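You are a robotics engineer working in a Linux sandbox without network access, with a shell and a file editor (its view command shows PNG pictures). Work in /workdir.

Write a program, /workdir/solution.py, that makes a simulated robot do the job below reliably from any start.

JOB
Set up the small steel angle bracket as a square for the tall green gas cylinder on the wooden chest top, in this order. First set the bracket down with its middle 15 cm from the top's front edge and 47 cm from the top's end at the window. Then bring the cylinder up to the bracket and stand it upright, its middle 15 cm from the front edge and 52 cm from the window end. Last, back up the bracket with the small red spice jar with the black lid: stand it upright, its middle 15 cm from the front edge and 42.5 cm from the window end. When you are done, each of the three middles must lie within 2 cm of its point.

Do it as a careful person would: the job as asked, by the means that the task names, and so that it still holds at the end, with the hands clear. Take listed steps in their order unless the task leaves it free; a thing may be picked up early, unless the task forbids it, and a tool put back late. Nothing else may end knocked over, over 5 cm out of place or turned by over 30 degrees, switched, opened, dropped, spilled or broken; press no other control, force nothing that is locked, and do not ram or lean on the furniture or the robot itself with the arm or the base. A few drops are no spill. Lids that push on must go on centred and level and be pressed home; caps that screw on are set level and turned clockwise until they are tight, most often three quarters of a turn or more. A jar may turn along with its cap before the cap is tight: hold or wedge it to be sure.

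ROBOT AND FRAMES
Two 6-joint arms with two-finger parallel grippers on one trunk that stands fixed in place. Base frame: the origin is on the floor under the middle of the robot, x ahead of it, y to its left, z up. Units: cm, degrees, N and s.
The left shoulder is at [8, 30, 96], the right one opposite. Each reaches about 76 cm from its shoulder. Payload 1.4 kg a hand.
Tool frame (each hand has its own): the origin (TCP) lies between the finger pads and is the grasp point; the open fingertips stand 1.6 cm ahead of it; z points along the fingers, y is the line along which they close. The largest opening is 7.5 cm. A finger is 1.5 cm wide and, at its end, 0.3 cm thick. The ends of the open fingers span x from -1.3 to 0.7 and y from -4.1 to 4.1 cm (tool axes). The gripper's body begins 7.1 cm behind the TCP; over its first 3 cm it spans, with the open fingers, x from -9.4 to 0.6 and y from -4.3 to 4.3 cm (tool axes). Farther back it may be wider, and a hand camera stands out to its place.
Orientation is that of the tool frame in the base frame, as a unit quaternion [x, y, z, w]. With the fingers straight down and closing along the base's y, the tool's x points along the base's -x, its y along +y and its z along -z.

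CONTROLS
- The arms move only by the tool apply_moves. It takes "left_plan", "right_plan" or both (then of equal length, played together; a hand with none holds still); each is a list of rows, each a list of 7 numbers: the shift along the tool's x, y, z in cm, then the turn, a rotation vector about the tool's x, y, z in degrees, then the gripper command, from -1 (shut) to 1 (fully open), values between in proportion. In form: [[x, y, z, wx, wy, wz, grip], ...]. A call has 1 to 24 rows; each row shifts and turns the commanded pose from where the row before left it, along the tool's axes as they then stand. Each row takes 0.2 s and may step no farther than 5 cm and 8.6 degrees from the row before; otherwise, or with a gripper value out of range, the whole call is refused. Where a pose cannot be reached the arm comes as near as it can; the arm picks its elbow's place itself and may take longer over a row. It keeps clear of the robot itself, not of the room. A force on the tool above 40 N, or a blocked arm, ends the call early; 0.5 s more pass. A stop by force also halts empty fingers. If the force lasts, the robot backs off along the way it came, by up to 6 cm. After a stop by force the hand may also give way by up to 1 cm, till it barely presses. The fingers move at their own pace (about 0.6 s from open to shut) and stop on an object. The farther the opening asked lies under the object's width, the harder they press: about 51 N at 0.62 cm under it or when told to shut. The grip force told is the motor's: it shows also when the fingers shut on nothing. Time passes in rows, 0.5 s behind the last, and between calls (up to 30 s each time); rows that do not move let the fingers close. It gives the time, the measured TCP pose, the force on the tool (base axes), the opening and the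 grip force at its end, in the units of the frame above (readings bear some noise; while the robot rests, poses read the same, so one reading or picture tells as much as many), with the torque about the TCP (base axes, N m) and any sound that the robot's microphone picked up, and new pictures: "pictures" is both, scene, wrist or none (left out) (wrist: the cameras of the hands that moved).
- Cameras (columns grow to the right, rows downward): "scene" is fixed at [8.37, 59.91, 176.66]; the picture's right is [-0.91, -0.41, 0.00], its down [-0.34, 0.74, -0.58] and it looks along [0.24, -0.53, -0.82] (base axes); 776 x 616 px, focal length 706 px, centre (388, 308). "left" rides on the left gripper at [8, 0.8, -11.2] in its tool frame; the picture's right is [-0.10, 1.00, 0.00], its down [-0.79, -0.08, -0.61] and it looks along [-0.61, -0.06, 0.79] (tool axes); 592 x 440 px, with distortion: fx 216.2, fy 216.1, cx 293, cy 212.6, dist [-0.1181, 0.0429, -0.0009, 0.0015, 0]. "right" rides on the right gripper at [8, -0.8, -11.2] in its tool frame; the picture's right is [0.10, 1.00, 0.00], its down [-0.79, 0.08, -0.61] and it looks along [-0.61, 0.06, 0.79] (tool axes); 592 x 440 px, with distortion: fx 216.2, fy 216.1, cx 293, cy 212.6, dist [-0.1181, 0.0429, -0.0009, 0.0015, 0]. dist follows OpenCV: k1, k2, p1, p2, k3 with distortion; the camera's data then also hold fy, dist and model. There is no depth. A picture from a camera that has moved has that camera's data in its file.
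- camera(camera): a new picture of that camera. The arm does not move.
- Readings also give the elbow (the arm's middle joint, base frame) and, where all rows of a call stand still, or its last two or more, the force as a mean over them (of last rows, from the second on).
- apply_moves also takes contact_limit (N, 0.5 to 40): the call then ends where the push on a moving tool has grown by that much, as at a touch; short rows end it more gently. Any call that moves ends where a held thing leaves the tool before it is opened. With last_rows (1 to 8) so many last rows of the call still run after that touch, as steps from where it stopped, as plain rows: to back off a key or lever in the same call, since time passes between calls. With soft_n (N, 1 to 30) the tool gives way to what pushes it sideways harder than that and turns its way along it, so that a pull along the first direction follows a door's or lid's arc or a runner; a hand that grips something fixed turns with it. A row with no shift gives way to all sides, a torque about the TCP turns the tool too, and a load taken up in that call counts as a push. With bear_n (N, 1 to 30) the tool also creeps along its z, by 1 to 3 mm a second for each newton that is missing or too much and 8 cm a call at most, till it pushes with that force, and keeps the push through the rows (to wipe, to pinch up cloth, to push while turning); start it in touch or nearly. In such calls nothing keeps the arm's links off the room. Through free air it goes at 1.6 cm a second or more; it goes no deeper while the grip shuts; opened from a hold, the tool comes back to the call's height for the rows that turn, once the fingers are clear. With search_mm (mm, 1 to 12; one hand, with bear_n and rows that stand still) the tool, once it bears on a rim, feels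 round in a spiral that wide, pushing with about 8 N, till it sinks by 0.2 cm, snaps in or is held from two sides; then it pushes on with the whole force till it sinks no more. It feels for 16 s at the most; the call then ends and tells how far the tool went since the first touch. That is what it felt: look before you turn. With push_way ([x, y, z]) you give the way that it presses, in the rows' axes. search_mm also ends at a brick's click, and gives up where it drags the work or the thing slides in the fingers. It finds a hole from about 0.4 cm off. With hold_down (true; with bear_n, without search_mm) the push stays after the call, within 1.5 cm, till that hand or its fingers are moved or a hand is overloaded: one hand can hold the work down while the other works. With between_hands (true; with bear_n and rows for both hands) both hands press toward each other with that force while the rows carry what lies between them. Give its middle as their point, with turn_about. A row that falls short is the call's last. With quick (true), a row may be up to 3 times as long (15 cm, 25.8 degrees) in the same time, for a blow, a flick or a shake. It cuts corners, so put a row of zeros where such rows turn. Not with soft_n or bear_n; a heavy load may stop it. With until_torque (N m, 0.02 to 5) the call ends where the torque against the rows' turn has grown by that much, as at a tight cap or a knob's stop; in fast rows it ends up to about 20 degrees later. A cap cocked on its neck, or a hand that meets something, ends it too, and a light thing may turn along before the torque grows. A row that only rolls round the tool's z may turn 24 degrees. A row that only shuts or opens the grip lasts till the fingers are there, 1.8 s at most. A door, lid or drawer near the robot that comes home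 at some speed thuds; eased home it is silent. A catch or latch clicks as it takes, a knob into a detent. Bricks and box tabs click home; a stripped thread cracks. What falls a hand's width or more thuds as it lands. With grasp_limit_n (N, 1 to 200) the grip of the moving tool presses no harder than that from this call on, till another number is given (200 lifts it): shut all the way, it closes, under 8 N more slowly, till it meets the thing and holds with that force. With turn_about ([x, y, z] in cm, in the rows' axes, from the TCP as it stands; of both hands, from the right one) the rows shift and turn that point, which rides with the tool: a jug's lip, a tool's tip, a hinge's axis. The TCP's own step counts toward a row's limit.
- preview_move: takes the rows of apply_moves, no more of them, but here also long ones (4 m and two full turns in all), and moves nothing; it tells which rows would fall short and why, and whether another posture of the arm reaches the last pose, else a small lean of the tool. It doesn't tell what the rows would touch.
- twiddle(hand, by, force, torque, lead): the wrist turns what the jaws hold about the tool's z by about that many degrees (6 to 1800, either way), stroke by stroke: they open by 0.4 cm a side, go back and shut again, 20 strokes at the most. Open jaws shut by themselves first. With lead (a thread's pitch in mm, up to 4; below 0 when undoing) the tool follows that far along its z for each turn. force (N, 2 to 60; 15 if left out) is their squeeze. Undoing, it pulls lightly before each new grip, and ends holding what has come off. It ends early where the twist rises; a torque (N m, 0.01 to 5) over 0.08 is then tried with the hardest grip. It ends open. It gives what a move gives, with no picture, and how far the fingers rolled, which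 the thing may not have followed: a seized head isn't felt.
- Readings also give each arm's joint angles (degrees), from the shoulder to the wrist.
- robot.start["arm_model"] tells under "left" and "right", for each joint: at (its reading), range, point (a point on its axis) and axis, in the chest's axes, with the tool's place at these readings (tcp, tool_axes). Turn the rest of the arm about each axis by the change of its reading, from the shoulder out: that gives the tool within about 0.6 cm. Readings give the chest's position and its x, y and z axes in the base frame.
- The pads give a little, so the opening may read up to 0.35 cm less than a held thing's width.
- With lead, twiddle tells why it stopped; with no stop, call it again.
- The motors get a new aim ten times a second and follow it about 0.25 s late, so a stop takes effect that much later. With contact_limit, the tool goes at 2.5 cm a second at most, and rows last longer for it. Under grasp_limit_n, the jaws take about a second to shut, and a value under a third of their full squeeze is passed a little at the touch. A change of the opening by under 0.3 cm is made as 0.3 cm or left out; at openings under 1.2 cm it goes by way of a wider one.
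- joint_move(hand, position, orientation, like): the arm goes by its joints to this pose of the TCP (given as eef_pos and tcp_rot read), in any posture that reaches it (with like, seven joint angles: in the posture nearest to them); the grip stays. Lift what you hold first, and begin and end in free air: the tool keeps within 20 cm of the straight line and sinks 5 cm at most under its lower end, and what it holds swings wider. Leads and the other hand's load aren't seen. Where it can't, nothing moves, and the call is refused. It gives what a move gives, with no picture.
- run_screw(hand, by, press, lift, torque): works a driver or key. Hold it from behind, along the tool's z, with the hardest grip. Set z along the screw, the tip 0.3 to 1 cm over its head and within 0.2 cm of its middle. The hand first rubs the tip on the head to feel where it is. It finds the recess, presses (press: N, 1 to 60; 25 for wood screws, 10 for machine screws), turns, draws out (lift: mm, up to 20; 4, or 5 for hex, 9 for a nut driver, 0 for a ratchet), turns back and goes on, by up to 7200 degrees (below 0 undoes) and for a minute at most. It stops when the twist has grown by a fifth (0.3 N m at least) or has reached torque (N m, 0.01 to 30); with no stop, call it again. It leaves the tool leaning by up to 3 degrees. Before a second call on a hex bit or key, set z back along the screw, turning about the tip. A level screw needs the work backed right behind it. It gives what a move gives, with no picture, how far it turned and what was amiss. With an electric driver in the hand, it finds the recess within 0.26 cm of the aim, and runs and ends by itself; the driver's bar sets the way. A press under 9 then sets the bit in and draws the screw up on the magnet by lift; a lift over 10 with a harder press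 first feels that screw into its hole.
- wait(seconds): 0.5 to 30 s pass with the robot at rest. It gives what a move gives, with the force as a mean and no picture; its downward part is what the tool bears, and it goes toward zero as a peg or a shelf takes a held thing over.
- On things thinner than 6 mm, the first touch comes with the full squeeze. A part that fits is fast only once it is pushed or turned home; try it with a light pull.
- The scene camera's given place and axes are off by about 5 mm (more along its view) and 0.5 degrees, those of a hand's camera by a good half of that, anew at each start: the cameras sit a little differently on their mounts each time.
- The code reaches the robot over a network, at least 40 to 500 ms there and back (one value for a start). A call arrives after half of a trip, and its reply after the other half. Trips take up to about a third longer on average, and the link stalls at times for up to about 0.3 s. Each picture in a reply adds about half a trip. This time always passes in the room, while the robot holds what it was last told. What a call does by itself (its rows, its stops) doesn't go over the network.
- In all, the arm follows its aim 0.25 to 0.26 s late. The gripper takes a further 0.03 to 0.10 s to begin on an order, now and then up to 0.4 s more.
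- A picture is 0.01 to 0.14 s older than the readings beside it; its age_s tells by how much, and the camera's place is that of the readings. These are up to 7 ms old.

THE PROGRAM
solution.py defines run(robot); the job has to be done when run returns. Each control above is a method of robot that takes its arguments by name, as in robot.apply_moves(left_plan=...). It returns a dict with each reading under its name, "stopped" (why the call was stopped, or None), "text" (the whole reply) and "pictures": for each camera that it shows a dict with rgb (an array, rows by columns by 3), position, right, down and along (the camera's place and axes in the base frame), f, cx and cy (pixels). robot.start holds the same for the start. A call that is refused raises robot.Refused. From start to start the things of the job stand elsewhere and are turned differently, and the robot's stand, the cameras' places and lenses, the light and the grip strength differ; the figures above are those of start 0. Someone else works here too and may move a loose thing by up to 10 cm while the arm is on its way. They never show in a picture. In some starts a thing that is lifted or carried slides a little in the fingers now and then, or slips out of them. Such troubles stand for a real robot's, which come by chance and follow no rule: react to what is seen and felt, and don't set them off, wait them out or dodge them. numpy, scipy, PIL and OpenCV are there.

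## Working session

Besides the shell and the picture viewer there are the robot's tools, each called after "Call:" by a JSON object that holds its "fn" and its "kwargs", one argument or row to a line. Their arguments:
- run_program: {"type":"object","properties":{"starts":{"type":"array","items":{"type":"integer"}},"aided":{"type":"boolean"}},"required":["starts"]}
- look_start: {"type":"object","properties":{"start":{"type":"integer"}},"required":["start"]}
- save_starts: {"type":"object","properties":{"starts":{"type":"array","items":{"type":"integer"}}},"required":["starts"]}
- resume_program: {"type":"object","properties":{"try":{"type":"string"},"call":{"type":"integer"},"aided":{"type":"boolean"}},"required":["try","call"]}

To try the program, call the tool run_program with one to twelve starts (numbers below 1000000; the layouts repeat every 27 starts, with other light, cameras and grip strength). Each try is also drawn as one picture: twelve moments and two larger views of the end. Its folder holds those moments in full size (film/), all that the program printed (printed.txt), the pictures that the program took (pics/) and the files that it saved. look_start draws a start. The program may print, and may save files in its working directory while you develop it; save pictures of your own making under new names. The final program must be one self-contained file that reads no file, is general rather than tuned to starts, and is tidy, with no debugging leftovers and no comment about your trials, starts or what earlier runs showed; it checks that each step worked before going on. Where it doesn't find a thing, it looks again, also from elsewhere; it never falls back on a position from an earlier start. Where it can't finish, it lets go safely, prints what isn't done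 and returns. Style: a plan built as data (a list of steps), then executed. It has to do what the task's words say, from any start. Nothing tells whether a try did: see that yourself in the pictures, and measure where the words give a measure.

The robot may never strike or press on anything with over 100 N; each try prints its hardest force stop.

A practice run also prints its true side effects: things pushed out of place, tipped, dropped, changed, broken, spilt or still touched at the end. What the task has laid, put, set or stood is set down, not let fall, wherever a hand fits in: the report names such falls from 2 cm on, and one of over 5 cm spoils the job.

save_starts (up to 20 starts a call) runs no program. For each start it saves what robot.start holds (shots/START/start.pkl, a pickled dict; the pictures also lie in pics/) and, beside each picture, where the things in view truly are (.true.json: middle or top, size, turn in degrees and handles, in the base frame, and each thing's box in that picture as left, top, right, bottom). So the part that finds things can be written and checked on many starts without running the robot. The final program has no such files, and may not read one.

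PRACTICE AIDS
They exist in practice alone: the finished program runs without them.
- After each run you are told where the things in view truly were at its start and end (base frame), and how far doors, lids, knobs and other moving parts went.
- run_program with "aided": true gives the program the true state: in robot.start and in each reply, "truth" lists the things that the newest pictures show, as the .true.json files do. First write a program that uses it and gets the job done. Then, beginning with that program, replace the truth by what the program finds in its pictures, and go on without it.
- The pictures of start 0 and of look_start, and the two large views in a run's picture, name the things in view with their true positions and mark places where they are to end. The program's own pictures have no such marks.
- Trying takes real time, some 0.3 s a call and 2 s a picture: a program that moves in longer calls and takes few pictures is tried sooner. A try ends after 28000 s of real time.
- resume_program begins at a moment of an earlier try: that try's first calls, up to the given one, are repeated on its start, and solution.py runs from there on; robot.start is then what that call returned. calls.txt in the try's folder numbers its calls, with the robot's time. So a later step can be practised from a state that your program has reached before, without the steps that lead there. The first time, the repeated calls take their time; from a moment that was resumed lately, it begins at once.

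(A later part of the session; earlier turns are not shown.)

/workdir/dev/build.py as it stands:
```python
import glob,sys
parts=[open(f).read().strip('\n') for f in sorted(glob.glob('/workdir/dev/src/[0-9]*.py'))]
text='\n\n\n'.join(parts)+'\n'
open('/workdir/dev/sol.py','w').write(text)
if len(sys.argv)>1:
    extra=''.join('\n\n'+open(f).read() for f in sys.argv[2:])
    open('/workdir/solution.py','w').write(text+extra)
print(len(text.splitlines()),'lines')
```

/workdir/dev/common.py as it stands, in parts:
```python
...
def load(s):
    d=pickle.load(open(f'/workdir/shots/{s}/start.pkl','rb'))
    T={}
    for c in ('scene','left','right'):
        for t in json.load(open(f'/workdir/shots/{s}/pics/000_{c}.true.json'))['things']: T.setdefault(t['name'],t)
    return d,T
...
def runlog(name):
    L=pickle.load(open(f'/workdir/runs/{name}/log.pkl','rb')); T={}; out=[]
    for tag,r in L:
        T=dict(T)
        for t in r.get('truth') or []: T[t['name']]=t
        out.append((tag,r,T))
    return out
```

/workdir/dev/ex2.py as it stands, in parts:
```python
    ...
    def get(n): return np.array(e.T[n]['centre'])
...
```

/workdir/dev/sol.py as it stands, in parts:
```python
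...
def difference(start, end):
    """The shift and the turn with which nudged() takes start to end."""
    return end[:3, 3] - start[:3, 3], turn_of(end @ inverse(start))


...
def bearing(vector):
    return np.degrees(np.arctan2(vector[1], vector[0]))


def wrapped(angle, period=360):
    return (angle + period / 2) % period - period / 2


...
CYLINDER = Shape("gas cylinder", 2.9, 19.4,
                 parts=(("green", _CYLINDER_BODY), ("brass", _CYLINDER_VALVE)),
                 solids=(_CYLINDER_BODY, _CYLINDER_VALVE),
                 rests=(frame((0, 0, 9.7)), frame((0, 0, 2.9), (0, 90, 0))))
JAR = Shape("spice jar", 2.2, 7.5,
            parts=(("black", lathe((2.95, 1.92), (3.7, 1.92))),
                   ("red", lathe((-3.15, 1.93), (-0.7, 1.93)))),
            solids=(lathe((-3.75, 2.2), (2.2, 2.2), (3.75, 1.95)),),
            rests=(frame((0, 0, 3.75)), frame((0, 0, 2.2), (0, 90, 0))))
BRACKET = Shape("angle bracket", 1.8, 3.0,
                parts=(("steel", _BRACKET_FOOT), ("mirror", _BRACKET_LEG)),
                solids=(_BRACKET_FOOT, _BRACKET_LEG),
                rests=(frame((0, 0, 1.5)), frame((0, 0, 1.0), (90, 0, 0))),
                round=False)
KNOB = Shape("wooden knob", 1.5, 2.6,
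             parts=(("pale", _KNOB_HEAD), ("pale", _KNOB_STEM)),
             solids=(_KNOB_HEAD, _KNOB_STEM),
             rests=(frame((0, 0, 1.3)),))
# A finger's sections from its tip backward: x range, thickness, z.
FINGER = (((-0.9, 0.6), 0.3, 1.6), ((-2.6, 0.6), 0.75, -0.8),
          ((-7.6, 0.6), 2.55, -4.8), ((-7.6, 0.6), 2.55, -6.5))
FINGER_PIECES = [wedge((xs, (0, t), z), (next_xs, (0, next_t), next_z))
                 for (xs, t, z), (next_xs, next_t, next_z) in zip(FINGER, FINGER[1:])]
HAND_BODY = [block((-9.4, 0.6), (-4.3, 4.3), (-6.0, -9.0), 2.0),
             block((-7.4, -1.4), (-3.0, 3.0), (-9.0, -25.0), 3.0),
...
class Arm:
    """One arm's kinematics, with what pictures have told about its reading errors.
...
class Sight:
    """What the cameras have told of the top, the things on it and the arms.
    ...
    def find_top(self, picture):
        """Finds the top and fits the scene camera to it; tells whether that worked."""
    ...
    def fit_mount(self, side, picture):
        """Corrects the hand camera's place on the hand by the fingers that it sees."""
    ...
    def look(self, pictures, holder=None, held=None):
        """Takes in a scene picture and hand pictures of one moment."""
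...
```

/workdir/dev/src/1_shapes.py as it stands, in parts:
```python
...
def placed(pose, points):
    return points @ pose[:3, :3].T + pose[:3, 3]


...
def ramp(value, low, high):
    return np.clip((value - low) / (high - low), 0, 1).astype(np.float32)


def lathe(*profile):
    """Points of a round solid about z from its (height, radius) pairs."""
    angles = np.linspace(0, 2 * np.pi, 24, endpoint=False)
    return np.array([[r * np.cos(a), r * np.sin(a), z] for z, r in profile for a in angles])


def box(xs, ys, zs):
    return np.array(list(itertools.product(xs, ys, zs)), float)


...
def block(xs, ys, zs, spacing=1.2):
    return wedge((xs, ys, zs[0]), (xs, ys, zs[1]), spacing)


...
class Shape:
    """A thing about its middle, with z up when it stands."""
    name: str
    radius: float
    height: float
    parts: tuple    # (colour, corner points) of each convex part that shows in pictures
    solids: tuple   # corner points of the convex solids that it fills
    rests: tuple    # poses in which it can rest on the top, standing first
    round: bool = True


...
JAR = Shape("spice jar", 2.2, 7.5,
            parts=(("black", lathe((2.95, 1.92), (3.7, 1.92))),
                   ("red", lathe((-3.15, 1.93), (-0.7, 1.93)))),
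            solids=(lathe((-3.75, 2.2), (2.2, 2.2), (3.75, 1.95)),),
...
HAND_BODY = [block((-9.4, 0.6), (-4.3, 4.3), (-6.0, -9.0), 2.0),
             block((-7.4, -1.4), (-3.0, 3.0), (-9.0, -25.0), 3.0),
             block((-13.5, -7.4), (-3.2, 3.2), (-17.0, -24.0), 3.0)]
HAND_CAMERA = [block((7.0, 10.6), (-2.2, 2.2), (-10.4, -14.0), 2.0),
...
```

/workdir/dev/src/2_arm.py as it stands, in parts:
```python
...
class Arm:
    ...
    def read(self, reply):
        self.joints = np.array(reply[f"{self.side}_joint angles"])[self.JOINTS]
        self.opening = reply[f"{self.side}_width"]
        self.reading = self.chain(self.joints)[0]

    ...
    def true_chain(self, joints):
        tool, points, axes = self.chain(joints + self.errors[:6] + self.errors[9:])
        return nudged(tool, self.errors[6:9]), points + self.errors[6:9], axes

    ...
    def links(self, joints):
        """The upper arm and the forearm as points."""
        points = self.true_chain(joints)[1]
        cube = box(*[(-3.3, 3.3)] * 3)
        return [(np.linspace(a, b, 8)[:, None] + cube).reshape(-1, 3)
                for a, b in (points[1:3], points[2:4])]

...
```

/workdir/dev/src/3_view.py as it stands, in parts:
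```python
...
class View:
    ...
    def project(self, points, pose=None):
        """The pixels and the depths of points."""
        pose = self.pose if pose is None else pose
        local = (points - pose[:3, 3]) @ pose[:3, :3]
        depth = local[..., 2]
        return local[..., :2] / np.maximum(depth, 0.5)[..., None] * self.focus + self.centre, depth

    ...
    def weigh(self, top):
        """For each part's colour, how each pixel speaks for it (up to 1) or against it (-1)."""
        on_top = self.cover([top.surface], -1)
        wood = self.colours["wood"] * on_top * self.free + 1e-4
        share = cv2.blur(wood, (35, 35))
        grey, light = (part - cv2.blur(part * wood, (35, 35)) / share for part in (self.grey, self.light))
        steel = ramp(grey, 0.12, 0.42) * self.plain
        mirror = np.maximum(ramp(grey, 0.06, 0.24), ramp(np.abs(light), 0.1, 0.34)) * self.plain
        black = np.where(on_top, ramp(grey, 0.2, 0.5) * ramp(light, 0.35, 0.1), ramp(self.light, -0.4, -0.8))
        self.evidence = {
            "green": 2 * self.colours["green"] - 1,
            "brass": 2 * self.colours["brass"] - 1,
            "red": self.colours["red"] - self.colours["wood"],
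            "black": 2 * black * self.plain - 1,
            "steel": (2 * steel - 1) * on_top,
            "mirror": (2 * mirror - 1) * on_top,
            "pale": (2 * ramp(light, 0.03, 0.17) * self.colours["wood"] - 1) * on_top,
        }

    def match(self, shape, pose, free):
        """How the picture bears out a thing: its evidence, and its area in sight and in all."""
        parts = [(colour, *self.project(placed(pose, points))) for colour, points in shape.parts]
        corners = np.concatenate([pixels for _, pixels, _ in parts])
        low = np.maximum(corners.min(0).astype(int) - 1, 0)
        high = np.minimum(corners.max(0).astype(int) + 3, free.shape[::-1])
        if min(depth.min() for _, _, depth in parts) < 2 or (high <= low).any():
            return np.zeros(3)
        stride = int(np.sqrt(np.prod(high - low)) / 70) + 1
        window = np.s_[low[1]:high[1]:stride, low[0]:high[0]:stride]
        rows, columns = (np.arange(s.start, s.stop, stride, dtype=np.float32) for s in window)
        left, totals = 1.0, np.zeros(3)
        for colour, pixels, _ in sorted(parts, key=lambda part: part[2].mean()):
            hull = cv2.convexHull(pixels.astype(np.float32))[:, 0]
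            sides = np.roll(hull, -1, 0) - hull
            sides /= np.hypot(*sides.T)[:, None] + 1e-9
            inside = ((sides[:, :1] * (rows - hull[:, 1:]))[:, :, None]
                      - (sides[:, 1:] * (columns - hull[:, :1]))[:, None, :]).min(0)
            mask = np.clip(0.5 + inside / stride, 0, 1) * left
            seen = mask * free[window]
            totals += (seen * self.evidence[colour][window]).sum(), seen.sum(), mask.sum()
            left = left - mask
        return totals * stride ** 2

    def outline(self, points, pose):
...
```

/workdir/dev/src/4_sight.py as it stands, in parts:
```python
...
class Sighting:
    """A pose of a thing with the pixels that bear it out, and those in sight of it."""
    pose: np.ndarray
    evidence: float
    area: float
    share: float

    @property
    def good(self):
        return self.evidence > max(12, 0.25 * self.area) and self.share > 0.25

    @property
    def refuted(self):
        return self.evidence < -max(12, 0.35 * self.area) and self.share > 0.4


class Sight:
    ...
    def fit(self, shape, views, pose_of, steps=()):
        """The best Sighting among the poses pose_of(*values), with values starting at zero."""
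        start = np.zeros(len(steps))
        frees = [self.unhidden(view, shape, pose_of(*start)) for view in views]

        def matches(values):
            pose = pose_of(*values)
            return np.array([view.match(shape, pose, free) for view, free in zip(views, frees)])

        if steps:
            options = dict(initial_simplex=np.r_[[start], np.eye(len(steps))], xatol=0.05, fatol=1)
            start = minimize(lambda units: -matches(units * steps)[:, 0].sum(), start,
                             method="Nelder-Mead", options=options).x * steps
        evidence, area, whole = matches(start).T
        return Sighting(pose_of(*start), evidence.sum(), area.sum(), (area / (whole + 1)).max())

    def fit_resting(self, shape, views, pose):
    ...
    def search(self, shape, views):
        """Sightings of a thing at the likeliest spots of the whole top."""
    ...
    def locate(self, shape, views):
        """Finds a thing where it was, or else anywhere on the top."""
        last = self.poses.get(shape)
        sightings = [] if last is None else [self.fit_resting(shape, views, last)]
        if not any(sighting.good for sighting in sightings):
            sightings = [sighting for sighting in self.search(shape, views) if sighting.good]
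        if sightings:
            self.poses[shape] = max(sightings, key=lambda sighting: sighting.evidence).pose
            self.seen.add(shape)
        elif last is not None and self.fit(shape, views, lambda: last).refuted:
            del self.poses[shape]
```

View /tmp/m1.png

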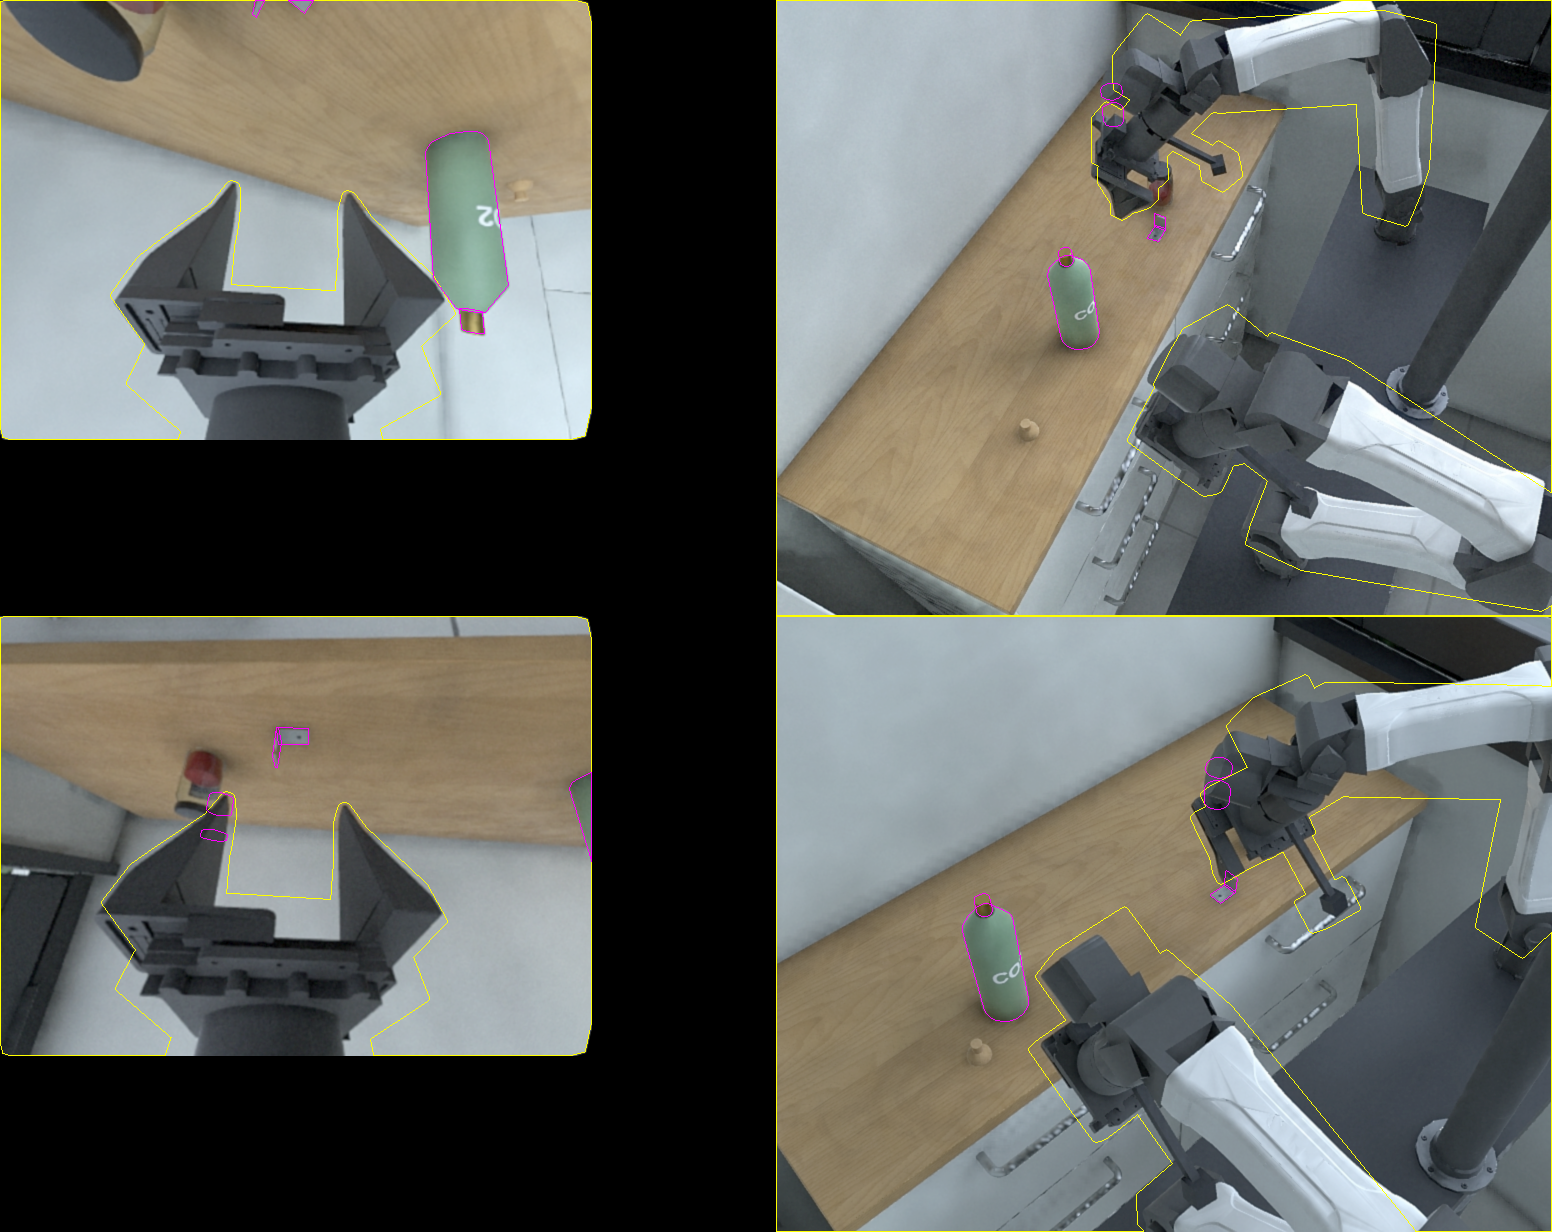

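```bash
cd /workdir/dev; python - <<'EOF'
def sub(f,a,b):
    s=open(f).read(); assert s.count(a)==1,(f,a,s.count(a)); open(f,'w').write(s.replace(a,b))
sub('src/1_shapes.py','''             block((-7.4, -1.4), (-3.0, 3.0), (-9.0, -25.0), 3.0),
             block((-13.5, -7.4), (-3.2, 3.2), (-17.0, -24.0), 3.0)]''','''             block((-7.4, -1.4), (-3.0, 3.0), (-9.0, -20.0), 3.0)]''')
sub('src/1_shapes.py','''(("black", lathe((2.95, 1.92), (3.7, 1.92))),
                   ("red", lathe((-3.15, 1.93), (-0.7, 1.93))))''','''(("red", lathe((-3.15, 1.93), (-0.7, 1.93))),
                   ("black", lathe((2.95, 1.92), (3.7, 1.92))))''')
sub('src/1_shapes.py','''# (colour, corner points) of each convex part that shows in pictures''','''# (colour, corner points) of the convex parts that show, the most telling first''')
sub('src/2_arm.py','''        """The upper arm and the forearm as points."""
        points = self.true_chain(joints)[1]
        cube = box(*[(-3.3, 3.3)] * 3)
        return [(np.linspace(a, b, 8)[:, None] + cube).reshape(-1, 3)
                for a, b in (points[1:3], points[2:4])]''','''        """The upper arm, the forearm and the wrist as points."""
        _, points, axes = self.true_chain(joints)
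        cube = box(*[(-3.3, 3.3)] * 3)
        motor = points[4] + np.outer((-5, 5), axes[4])
        return [(np.linspace(a, b, 8)[:, None] + cube).reshape(-1, 3)
                for a, b in (points[1:3], points[2:4], points[3:5], motor)]''')
sub('src/3_view.py','''        """How the picture bears out a thing: its evidence, and its area in sight and in all."""
        parts = [(colour, *self.project(placed(pose, points))) for colour, points in shape.parts]
''','''        """For each part of a thing, the picture's evidence and its area in sight and in all."""
        parts = [(colour, *self.project(placed(pose, points))) for colour, points in shape.parts]
        left, totals = 1.0, np.zeros((len(parts), 3))
''')
sub('src/3_view.py','''            return np.zeros(3)
''','''            return totals
''')
sub('src/3_view.py','''        left, totals = 1.0, np.zeros(3)
        for colour, pixels, _ in sorted(parts, key=lambda part: part[2].mean()):
''','''        for index, (colour, pixels, _) in sorted(enumerate(parts), key=lambda part: part[1][2].mean()):
''')
sub('src/3_view.py','''            totals += (seen''','''            totals[index] = (seen''')
sub('src/3_view.py','''"pale": (2 * ramp(light, 0.03, 0.17) * self.colours["wood"] - 1) * on_top,''','''"pale": (3 * ramp(light, 0.1, 0.24) * self.colours["wood"] - 0.3) * on_top,''')
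sub('src/4_sight.py','''            return np.array([view.match(shape, pose, free) for view, free in zip(views, frees)])''','''            return np.array([view.match(shape, pose, free) for view, free in zip(views, frees)])''')
sub('src/4_sight.py','''-matches(units * steps)[:, 0].sum()''','''-matches(units * steps)[..., 0].sum()''')
sub('src/4_sight.py','''        evidence, area, whole = matches(start).T
        return Sighting(pose_of(*start), evidence.sum(), area.sum(), (area / (whole + 1)).max())''','''        evidence, area, whole = matches(start).T
        return Sighting(pose_of(*start), evidence.sum(), evidence[0].max(), area.sum(),
                        (area.sum(0) / (whole.sum(0) + 1)).max())''')
sub('src/4_sight.py','''    evidence: float
    area: float
    share: float
''','''    evidence: float   # pixels that speak for it, less those against it
    telling: float    # the same for its most telling part, in the best view
    area: float       # its pixels that nothing hides
    share: float      # how much of it is in sight in the best view
''')
sub('src/4_sight.py','''    """A pose of a thing with the pixels that bear it out, and those in sight of it."""''','''    """A pose of a thing and how well the pictures bear it out."""''')
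sub('src/4_sight.py','''self.search(shape, views) if sighting.good]''','''self.search(shape, views)
                         if sighting.good and sighting.telling > 15]''')
EOF
python build.py; python t2.py 004_start0 004_start2 004_start9 004_start14 004_start17 004_start24 004_start34 004_start38 003_start3
```

```text
682 lines
004_start0 top True [-1.   0.5  0. ]
  mount left [0.2  0.31 0.28] [-0.09 -0.05 -0.05]
  mount right [0.16 0.08 0.36] [ 0.07  0.06 -0.07]
   2 park          cyli -0.02,-0.08 jar  0.05,-0.36 brac  0.02,-0.19 yaw   -2 knob  0.01,-0.35 1.1s
   5 br25_35_12    cyli -0.02,-0.08 jar  0.08,-0.39 brac  0.08,-0.23 yaw   -1 knob -0.05,-0.10 0.2s
   6 br-10_35_9    cyli -0.01,-0.09 jar  0.21,-0.23 brac  0.20,-0.19 yaw   -2 knob -0.05,-0.24 0.2s
   7 br50_30_9     cyli -0.02,-0.08 jar  0.09,-0.46 brac  0.06,-0.33 yaw   -0 knob -0.05,-0.24 0.2s
   8 goal          cyli -0.02,-0.08 jar? 0.19,-0.37 brac  0.09,-0.27 yaw   -0 knob -0.05,-0.12 0.2s
  10 jar           cyli -0.02,-0.08 jar  0.08,-0.37 brac  0.11,-0.21 yaw    0 knob -0.04,-0.11 0.2s
  12 cyl60_12      cyli -0.02,-0.08 jar  0.02,-0.33 brac  0.03,-0.31 yaw   -3 knob  0.03, 0.00 0.2s
  13 cyl65_8       cyli  0.11,-0.19 jar  0.04,-0.39 brac? 0.03,-0.31 yaw   -3 knob  0.03,-0.57 0.7s
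  14 park2         cyli  0.01,-0.12 jar  0.01,-0.27 brac  0.01,-0.18 yaw   -4 knob  0.02,-0.39 0.2s
004_start2 top True [ 0.25 -0.25  0.  ]
  mount left [0.19 0.14 0.24] [ 0.03 -0.04 -0.08]
  mount right [ 0.12  0.04 -0.06] [-0.08 -0.26  0.04]
   2 park          cyli  0.01, 0.31 jar  0.03, 0.05 brac -0.02, 0.17 yaw   -2 knob -0.20, 0.13 1.1s
   5 br25_35_12    cyli  0.01, 0.32 jar -0.05, 0.17 brac  0.05, 0.18 yaw    3 knob -0.16, 0.17 0.1s
   6 br-10_35_9    cyli -0.01, 0.34 jar  0.02, 0.02 brac? 0.05, 0.18 yaw    3 knob -0.16, 0.14 0.6s
   7 br50_30_9     cyli -0.01, 0.34 jar -0.03, 0.04 brac  0.06, 0.07 yaw    1 knob -0.15, 0.15 0.2s
   8 goal          cyli -0.02, 0.33 jar?-0.11, 0.17 brac  3.66,-7.36 yaw  112 knob -0.17, 0.19 0.6s
  10 jar           cyli  0.02, 0.33 jar  0.05, 0.09 brac  0.10, 0.17 yaw    1 knob -0.27, 0.21 0.7s
  12 cyl60_12      cyli -0.03, 0.30 jar  0.01, 0.04 brac -0.03, 0.16 yaw   -4 knob -0.05, 0.19 0.2s
  13 cyl65_8       cyli -0.01, 0.32 jar -0.01, 0.04 brac  0.02, 0.14 yaw    1 knob  0.06, 0.35 0.2s
  14 park2         cyli  0.01, 0.30 jar  0.02, 0.05 brac  0.02, 0.15 yaw    2 knob -0.04, 0.11 0.2s
004_start9 top True [ 0.75 -1.75  0.  ]
  mount left [-0.06 -0.1   0.36] [-0.04 -0.05  0.05]
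  mount right [-0.14 -0.06  0.26] [ 0.08 -0.06 -0.01]
   2 park          cyli -0.06, 0.04 jar  0.05,-0.21 brac  0.05,-0.09 yaw    5 knob  0.03,-0.07 0.9s
   5 br25_35_12    cyli -0.02, 0.01 jar  0.38,-0.15 brac  0.06,-0.13 yaw    2 knob -0.04,-0.04 0.2s
   6 br-10_35_9    cyli -0.01,-0.00 jar  0.21,-0.40 brac  0.08,-0.15 yaw    2 knob -0.07,-0.05 0.2s
   7 br50_30_9     cyli -0.03, 0.02 jar  0.14,-0.21 brac  0.09,-0.18 yaw    1 knob -0.05,-0.06 0.2s
   8 goal          cyli -0.02, 0.02 jar -0.02,-0.40 brac -0.02,-0.02 yaw   -1 knob  0.00,-0.13 0.1s
  10 jar           cyli -0.00, 0.00 jar  0.09,-0.27 brac  0.17,-0.15 yaw    9 knob  0.00,-0.06 0.2s
  12 cyl60_12      cyli -0.00,-0.03 jar -0.01,-0.28 brac -0.02,-0.07 yaw    4 knob  0.04,-0.11 0.2s
  13 cyl65_8       cyli -0.06, 0.03 jar  0.01,-0.25 brac?-0.02,-0.07 yaw    4 knob -0.01,-0.09 0.7s
  14 park2         cyli -0.04,-0.00 jar  0.02,-0.24 brac  0.02,-0.07 yaw    4 knob  0.05,-0.14 0.2s
004_start14 top True [0.5 3.5 0. ]
  mount left [0.33 0.14 0.25] [-0.02 -0.04 -0.04]
  mount right [-0.06  0.55  0.21] [ 0.09 -0.05 -0.21]
   2 park          cyli  0.04,-0.20 jar  0.03,-0.26 brac  0.09,-0.26 yaw   -2 knob -0.01,-0.29 1.1s
   5 br25_35_12    cyli  0.03,-0.19 jar  0.06,-0.41 brac  0.07,-0.27 yaw   -0 knob -0.01,-0.23 0.2s
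   6 br-10_35_9    cyli  0.01,-0.18 jar  0.05,-0.33 brac  0.09,-0.29 yaw   -0 knob -0.00,-0.25 0.2s
   7 br50_30_9     cyli  0.03,-0.20 jar  0.08,-0.60 brac  0.05,-0.41 yaw    1 knob  0.01,-0.24 0.2s
   8 goal          cyli  0.01,-0.18 jar? 0.08,-0.60 brac  0.07,-0.26 yaw   -1 knob -0.07,-0.21 0.2s
  10 jar           cyli  0.00,-0.18 jar  0.02,-0.31 brac  0.06,-0.18 yaw   -2 knob  0.01,-0.25 0.2s
  12 cyl60_12      cyli  0.05,-0.21 jar -0.02,-0.27 brac  0.06,-0.26 yaw   -1 knob  0.15,-0.29 0.2s
  13 cyl65_8       cyli  0.03,-0.33 jar -0.01,-0.27 brac  0.05,-0.27 yaw   -1 knob  0.03,-0.29 0.2s
  14 park2         cyli  0.04,-0.22 jar -0.02,-0.26 brac  0.04,-0.23 yaw   -4 knob  0.09,-0.46 0.2s
004_start17 top True [0.   0.25 0.  ]
  mount left [-0.04  0.15  0.32] [ 0.06 -0.01 -0.1 ]
  mount right [ 0.28 -0.28 -0.05] [-0.02 -0.09  0.06]
   2 park          cyli -0.05,-0.05 jar  0.03,-0.19 brac  0.03,-0.14 yaw    5 knob -0.01,-0.21 1.2s
   5 br25_35_12    cyli -0.03,-0.06 jar?-0.09,-0.32 brac  0.05,-0.15 yaw   -0 knob  0.02,-0.11 0.2s
   6 br-10_35_9    cyli -0.07,-0.04 jar?-0.09,-0.32 brac  0.07,-0.24 yaw    1 knob  0.02,-0.10 0.3s
   7 br50_30_9     cyli -0.05,-0.05 jar  0.02,-0.21 brac -0.00,-0.15 yaw    1 knob -0.02,-0.14 0.2s
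   8 goal          cyli -0.05,-0.03 jar -0.03,-0.30 brac  0.05,-0.08 yaw    2 knob -0.04,-0.10 0.2s
  10 jar           cyli -0.05,-0.04 jar? 0.00,-0.17 brac  0.09,-0.14 yaw    2 knob -0.05,-0.08 0.2s
  12 cyl60_12      cyli  0.00,-0.10 jar  0.01,-0.19 brac  0.03,-0.15 yaw   14 knob -0.03,-0.01 0.2s
  13 cyl65_8       cyli -0.09,-0.07 jar -0.03,-0.22 brac? 0.03,-0.15 yaw   14 knob -0.01,-0.13 0.7s
  14 park2         cyli -0.05,-0.05 jar  0.04,-0.18 brac  0.02,-0.21 yaw   -0 knob  0.05,-0.20 0.3s
004_start24 top True [1.5  0.25 0.  ]
  mount left [-0.28  0.15  0.41] [ 0.06 -0.02 -0.12]
  mount right [-0.   -0.08  0.22] [ 0.03 -0.07  0.02]
   2 park          cyli -0.05, 0.06 jar -0.07,-0.23 brac -0.03,-0.01 yaw    0 knob -0.15,-0.20 1.2s
   5 br25_35_12    cyli -0.01, 0.08 jar -0.03,-0.27 brac  0.01,-0.10 yaw    1 knob -0.10, 0.04 0.2s
   6 br-10_35_9    cyli -0.09, 0.15 jar  0.00,-0.21 brac  0.04,-0.13 yaw   -1 knob -0.19,-0.19 0.2s
   7 br50_30_9     cyli -0.04, 0.11 jar  0.18,-0.26 brac -0.00,-0.18 yaw   -1 knob -0.19,-0.19 0.2s
   8 goal          cyli -0.06, 0.11 jar? 0.18,-0.26 brac -0.04,-0.04 yaw   -3 knob -0.12, 0.07 0.3s
  10 jar           cyli -0.06, 0.11 jar?-0.06,-0.26 brac  0.03,-0.06 yaw    1 knob -0.09, 0.03 0.2s
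  12 cyl60_12      cyli -0.04, 0.04 jar -0.05,-0.25 brac -0.04,-0.12 yaw   -4 knob -0.04, 0.05 0.2s
  13 cyl65_8       cyli -0.05, 0.09 jar -0.07,-0.23 brac?-0.04,-0.12 yaw   -4 knob -0.26,-0.67 0.7s
  14 park2         cyli -0.04, 0.04 jar -0.06,-0.26 brac -0.05,-0.06 yaw    0 knob -0.15,-0.46 0.2s
004_start34 top True [0.5  0.75 0.  ]
  mount left [0.07 0.13 0.3 ] [-0.02 -0.03 -0.06]
  mount right [0.19 0.13 0.33] [ 0.02  0.11 -0.03]
   2 park          cyli -0.05, 0.09 jar  0.04,-0.16 brac -0.06,-0.08 yaw    7 knob -0.04,-0.10 1.2s
   5 br25_35_12    cyli -0.03, 0.06 jar  0.06,-0.17 brac  0.03,-0.03 yaw    2 knob -0.04,-0.10 0.2s
   6 br-10_35_9    cyli -0.04, 0.08 jar  0.16,-0.26 brac  0.09,-0.09 yaw    0 knob -0.05,-0.09 0.2s
   7 br50_30_9     cyli  0.01, 0.03 jar  0.07,-0.25 brac  0.02,-0.13 yaw    1 knob -0.10,-0.06 0.2s
   8 goal          cyli -0.01, 0.07 jar  0.24,-0.30 brac  0.02,-0.10 yaw    4 knob -0.08,-0.07 0.2s
  10 jar           cyli -0.15, 0.09 jar  0.09,-0.16 brac  0.07, 0.01 yaw    2 knob -0.09,-0.04 0.2s
  12 cyl60_12      cyli  0.02, 0.02 jar  0.04,-0.18 brac  0.01,-0.15 yaw    2 knob -0.03,-0.19 0.2s
  13 cyl65_8       cyli  0.05,-0.01 jar -0.01,-0.18 brac  0.01,-0.15 yaw    1 knob -0.03, 0.01 0.2s
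  14 park2         cyli  0.02, 0.02 jar  0.02,-0.21 brac -0.01,-0.13 yaw    1 knob  0.09,-0.42 0.2s
004_start38 top True [-0.25  1.25  0.  ]
  mount left [-0.14  0.2   0.35] [ 0.01 -0.05 -0.1 ]
  mount right [-0.03  0.03  0.28] [ 0.08 -0.07 -0.05]
   2 park          cyli -0.02, 0.03 jar  0.02, 0.02 brac  0.04, 0.03 yaw   -4 knob -0.14,-0.15 1.2s
   5 br25_35_12    cyli -0.06, 0.06 jar  0.07, 0.07 brac  0.08, 0.09 yaw   -0 knob -0.13, 0.00 0.2s
   6 br-10_35_9    cyli -0.06, 0.18 jar  0.05, 0.06 brac? 0.08, 0.09 yaw   -0 knob -0.12, 0.01 0.5s
   7 br50_30_9     cyli -0.03, 0.04 jar  0.00, 0.15 brac  0.08, 0.23 yaw    1 knob -0.06,-0.14 0.2s
   8 goal          cyli -0.03, 0.11 jar -0.02, 0.11 brac -0.06, 0.03 yaw   -1 knob -0.09,-0.02 0.1s
  10 jar           cyli -0.01, 0.09 jar  0.06, 0.09 brac  0.12, 0.20 yaw    0 knob -0.28, 0.05 0.2s
  12 cyl60_12      cyli -0.02, 0.01 jar -0.09, 0.07 brac  0.01,-0.03 yaw   -2 knob  0.05, 0.01 0.2s
  13 cyl65_8       cyli  0.00, 0.00 jar  0.01, 0.11 brac  0.07,-0.03 yaw    4 knob  0.07, 0.03 0.2s
  14 park2         cyli -0.05,-0.01 jar -0.02, 0.03 brac -0.03, 0.05 yaw   -2 knob -0.06,-0.17 0.2s
003_start3 top True [ 0.75 -1.    0.  ]
  mount left [0.06 0.13 0.32] [-0.12 -0.05  0.03]
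  mount right [ 0.27 -0.04  0.07] [ 0.    0.03 -0.05]
   2 park          cyli  0.00, 0.02 jar -0.03,-0.12 brac  0.00, 0.04 yaw    4 knob -0.02,-0.13 1.1s
   5 br0_10        cyli -0.02, 0.01 jar  0.11,-0.17 brac  0.03,-0.12 yaw    0 knob -0.25,-0.02 0.2s
   6 br20_10       cyli -0.00, 0.01 jar -0.00,-0.09 brac  0.03,-0.01 yaw   -1 knob -0.12,-0.10 0.2s
   7 br35_10       cyli -0.01, 0.01 jar -0.03,-0.10 brac  0.03, 0.01 yaw   -1 knob -0.01,-0.13 0.2s
   8 br35_5        cyli -0.01, 0.01 jar -0.02,-0.07 brac  0.21,-0.20 yaw    0 knob -0.02,-0.12 0.1s
  10 jar20_10      cyli -0.01, 0.04 jar -0.04,-0.10 brac  0.01, 0.01 yaw   -1 knob -0.10,-0.12 0.7s
  11 jar35_10      cyli -0.02, 0.03 jar -0.02,-0.11 brac  0.01, 0.06 yaw   -1 knob -0.05,-0.13 0.1s
  12 jar35_6       cyli -0.02, 0.03 jar  0.01,-0.06 brac -0.04, 0.11 yaw   -3 knob -0.78, 0.02 0.1s
  14 cyl60_12      cyli -0.02,-0.00 jar -0.07,-0.13 brac -0.03,-0.14 yaw    3 knob?-0.78, 0.02 0.2s
  15 cyl75_12      cyli  0.00,-0.03 jar -0.06,-0.13 brac?-0.03,-0.14 yaw    3 knob?-0.78, 0.02 0.9s
  16 cyl75_7       cyli -0.01,-0.03 jar -0.05,-0.12 brac -0.04,-0.06 yaw   -3 knob -0.66, 0.08 0.2s
```

```bash
cd /workdir/dev; cat > ed.py <<'EOF'
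def sub(f,a,b):
    f='/workdir/dev/src/'+f; s=open(f).read(); assert s.count(a)==1,(f,a,s.count(a)); open(f,'w').write(s.replace(a,b))
EOF
python - <<'EOF'
from ed import sub
sub('1_shapes.py','''FINGER = (((-0.9, 0.6), 0.3, 1.6), ((-2.6, 0.6), 0.75, -0.8),
          ((-7.6, 0.6), 2.55, -4.8), ((-7.6, 0.6), 2.55, -6.5))''','''FINGER = (((-0.9, 0.5), 0.3, 1.5), ((-2.6, 0.5), 0.75, -1.1),
          ((-7.6, 0.5), 2.6, -5.1), ((-7.6, 0.5), 2.6, -6.6))''')
sub('1_shapes.py','(-6.0, -9.0), 2.0)','(-6.6, -9.5), 2.0)')
EOF
python build.py
cat > t5.py <<'EOF'
import sys,time
from common import runlog,load
from sol import *
np.set_printoptions(precision=2,suppress=True,linewidth=200)
D=[]
for n in ['003_start3']+[f'004_start{n}' for n in (0,2,9,14,17,24,34,38)]:
    L=runlog(n)
    for s in ('left','right'):
        row=[]
        for i in (2,3,5,14):
            if s not in L[i][1].get('pictures',{}): continue
            arms={s:Arm(s,L[0][1]) for s in ('left','right')}; S=Sight(arms)
            for a in arms.values(): a.read(L[i][1])
            if arms[s].opening<3: continue
            m=arms[s].mount; S.fit_mount(s,L[i][1]['pictures'][s]); d=difference(m,arms[s].mount)[0]; row.append(d)
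        D.append(row[0]); print(n,s,*row)
print(np.mean(D,0),np.std(D,0))
for n in range(40):
    d,T=load(n); arms={s:Arm(s,d) for s in ('left','right')}; S=Sight(arms)
    ok=S.find_top(d['pictures']['scene']); cx,cy,_=T['canning chest top']['top']
    if not ok: print(n,'no top'); continue
    off=S.top.corner-[cx-17,cy-51,88.5]
    S.look({'scene':d['pictures']['scene']}); out=''
    for sh,nm in {CYLINDER:'soda gas cylinder',JAR:'paprika jar',BRACKET:'angle bracket',KNOB:'spare wooden knob'}.items():
        if sh in S.poses and nm in T:
            e=S.poses[sh][:2,3]-off[:2]-T[nm]['centre'][:2]
            out+=f" {nm.split()[-1][:4]}{' ' if sh in S.seen else '?'}{e[0]:5.2f},{e[1]:5.2f}"
            if sh is BRACKET: out+=f" yaw{wrapped(bearing(S.poses[sh][:3,0])-T[nm]['yaw']):5.0f}"
        else: out+=f" {nm.split()[-1][:4]} {'GHOST' if sh in S.poses else 'LOST '}      "
    print(n,off[:2],out)
EOF
python t5.py
```

```text
682 lines
003_start3 left [-0.07  0.14  0.19] [-0.07  0.14  0.18]
003_start3 right [ 0.22 -0.04 -0.19] [ 0.18 -0.04 -0.07]
004_start0 left [0.06 0.3  0.17] [0.05 0.31 0.21]
004_start0 right [0.03 0.07 0.23] [0.07 0.08 0.18] [0.05 0.07 0.23] [0.02 0.08 0.23]
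004_start2 left [0.07 0.14 0.11] [0.06 0.16 0.16]
004_start2 right [-0.1   0.05 -0.05] [-0.1   0.05 -0.05] [-0.09  0.05 -0.04] [-0.09  0.05 -0.06]
004_start9 left [-0.2  -0.1   0.27] [-0.19 -0.1   0.27]
004_start9 right [-0.41 -0.02  0.42] [-0.29 -0.04  0.19] [-0.38 -0.01  0.34] [-0.38 -0.01  0.34]
004_start14 left [0.22 0.14 0.09] [0.17 0.13 0.17]
004_start14 right [-0.29  0.6   0.33] [-0.24  0.59  0.27] [-0.3   0.6   0.35] [-0.31  0.61  0.36]
004_start17 left [-0.24  0.13  0.34] [-0.21  0.16  0.36]
004_start17 right [ 0.14 -0.28 -0.14] [ 0.1  -0.25 -0.09] [ 0.09 -0.26 -0.02] [ 0.11 -0.28 -0.08]
004_start24 left [-0.46  0.14  0.4 ] [-0.36  0.15  0.26]
004_start24 right [-0.25 -0.03  0.31] [-0.18 -0.05  0.23] [-0.26 -0.04  0.33] [-0.27 -0.03  0.35]
004_start34 left [-0.04  0.13  0.15] [-0.06  0.11  0.19]
004_start34 right [0.05 0.12 0.26] [0.14 0.09 0.2 ] [0.07 0.1  0.3 ] [0.03 0.12 0.25]
004_start38 left [-0.28  0.2   0.28] [-0.24  0.21  0.23]
004_start38 right [-0.27  0.05  0.35] [-0.08  0.04  0.01] [-0.25  0.05  0.34] [-0.27  0.05  0.34]
[-0.1  0.1  0.2] [0.2  0.18 0.17]
0 [-1.  -0.5]  cyli  0.00,-0.07 jar  0.11,-0.34 brac  0.05,-0.30 yaw    1 knob -0.53,-50.26
1 [-1.5  0.5]  cyli -0.06,-0.10 jar  0.20,-0.51 brac  0.05,-0.18 yaw   -0 knob LOST       
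2 [ 0.25 -0.25]  cyli -0.01, 0.15 jar LOST        brac  3.59,-7.25 yaw  130 knob -0.28, 0.06
3 [ 0.75 -1.  ]  cyli -0.01, 0.06 jar LOST        brac  3.32,-9.14 yaw -138 knob -0.23,-0.13
4 [1.25 1.75]  cyli -0.11,-0.15 jar LOST        brac  5.06,-6.17 yaw  -10 knob LOST       
5 [ 0.5  -0.25]  cyli -0.14, 0.03 jar  0.06,-0.35 brac  0.01,-0.06 yaw    2 knob LOST       
6 [0.25 0.  ]  cyli  0.05, 0.15 jar  0.09,-0.29 brac  0.05,-0.17 yaw   -0 knob  1.26,-48.45
7 [ 1.75 -0.75]  cyli -0.22,-0.04 jar LOST        brac  0.05, 0.09 yaw   -0 knob LOST       
8 [0.75 0.75]  cyli -0.00,-0.05 jar -0.03,-0.13 brac -0.05,-0.04 yaw    1 knob LOST       
9 [1. 0.]  cyli LOST        jar  0.08,-0.06 brac -0.10, 0.04 yaw    1 knob  0.09,-0.56
10 [ 0.75 -1.25]  cyli -0.04, 0.00 jar LOST        brac -0.05,-0.13 yaw   -2 knob LOST       
11 [1. 0.]  cyli -0.13, 0.03 jar  0.03,-0.20 brac  0.04,-0.10 yaw   -2 knob LOST       
12 [-0.75 -1.  ]  cyli  0.01,-0.00 jar  0.07,-0.25 brac  0.04,-0.05 yaw   -1 knob LOST       
13 [-1.75  0.5 ]  cyli -0.02,-0.03 jar  0.05,-0.28 brac  0.15,-0.25 yaw    0 knob -0.29,-53.83
14 [0.5  1.75]  cyli LOST        jar  0.04,-0.06 brac  0.06,-0.09 yaw   -1 knob -1.46,-54.46
15 [0.   0.25]  cyli -0.01, 0.08 jar LOST        brac  4.12,-10.38 yaw  120 knob -0.11,-0.05
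16 [0.25 0.25]  cyli -0.07,-0.05 jar  0.06,-0.30 brac  0.01,-0.14 yaw   -2 knob LOST       
17 [0.25 0.  ]  cyli -0.21, 0.10 jar -0.01,-0.06 brac -8.45,17.69 yaw -171 knob LOST       
18 [-0.25  0.  ]  cyli  0.09, 0.11 jar LOST        brac  0.01,-0.03 yaw   -0 knob -0.04,-0.27
19 [-0.75 -0.75]  cyli -0.02, 0.02 jar -0.02,-0.18 brac  0.05,-0.13 yaw   -2 knob LOST       
20 [0.  0.5]  cyli -0.05,-0.10 jar  0.00,-0.20 brac  0.03,-0.22 yaw   -0 knob  0.10,-0.55
21 [0.25 1.  ]  cyli  0.01,-0.06 jar  0.00,-0.16 brac  0.11,-0.16 yaw   -4 knob LOST       
22 [-0.25 -1.25]  cyli -0.12, 0.08 jar  0.09,-0.29 brac  0.02,-0.26 yaw    3 knob LOST       
23 [-0.75  0.  ]  cyli  0.06,-0.04 jar LOST        brac -0.02,-0.16 yaw   -1 knob -0.74,-0.40
24 [1.5  0.25]  cyli -0.16, 0.02 jar -0.02,-0.28 brac -0.02,-0.12 yaw    2 knob -1.76,-52.46
25 [0.25 0.25]  cyli  0.01,-0.12 jar  0.12,-0.38 brac  0.03,-0.13 yaw   -0 knob  0.02,-0.41
26 [-1.   -0.75]  cyli  0.03,-0.07 jar  0.11,-0.20 brac  0.04,-0.08 yaw    0 knob LOST       
27 [0.  0.5]  cyli -0.01, 0.02 jar  0.14,-0.21 brac  0.01,-0.02 yaw    2 knob -0.24,-50.50
28 [-1.25 -0.5 ]  cyli  0.05, 0.07 jar  0.08,-0.06 brac  6.00,-6.64 yaw   42 knob -0.07,-0.02
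29 [0.5  0.75]  cyli -0.13, 0.04 jar  0.02,-0.42 brac  0.03,-0.11 yaw   -6 knob LOST       
30 [-1.75  0.  ]  cyli  0.11,-0.24 jar  0.23,-0.61 brac  0.09,-0.33 yaw   -3 knob  0.26,-12.72
31 [-0.5  0.5]  cyli -0.01,-0.05 jar  0.08,-0.13 brac  0.00,-0.10 yaw    1 knob -0.11,-0.20
32 [0.5 0.5]  cyli -0.19, 0.09 jar LOST        brac  7.83,-14.41 yaw -129 knob  0.75,-46.55
33 [1.5 1. ]  cyli -0.05,-0.14 jar LOST        brac  0.02,-0.16 yaw    1 knob -0.23,-46.09
34 [0.5 0.5]  cyli -0.05, 0.08 jar -0.02,-0.17 brac -0.04,-0.04 yaw    5 knob 18.10,-76.42
35 [ 0.5  -0.25]  cyli  0.01, 0.00 jar -0.01,-0.15 brac  0.05,-0.04 yaw    0 knob -0.32, 0.08
36 [-1.   0.5]  cyli  0.06, 0.15 jar  0.24, 0.01 brac  0.00, 0.01 yaw   -4 knob LOST       
37 [-1.  1.]  cyli  0.09, 0.07 jar LOST        brac  0.21, 0.02 yaw   16 knob LOST       
38 [-0.25  1.25]  cyli -0.03, 0.05 jar LOST        brac  3.31,-4.67 yaw -133 knob -0.19,-0.06
39 [-1.   -0.25]  cyli -0.08,-0.21 jar  0.06,-0.31 brac  0.09,-0.26 yaw   -2 knob LOST       
```

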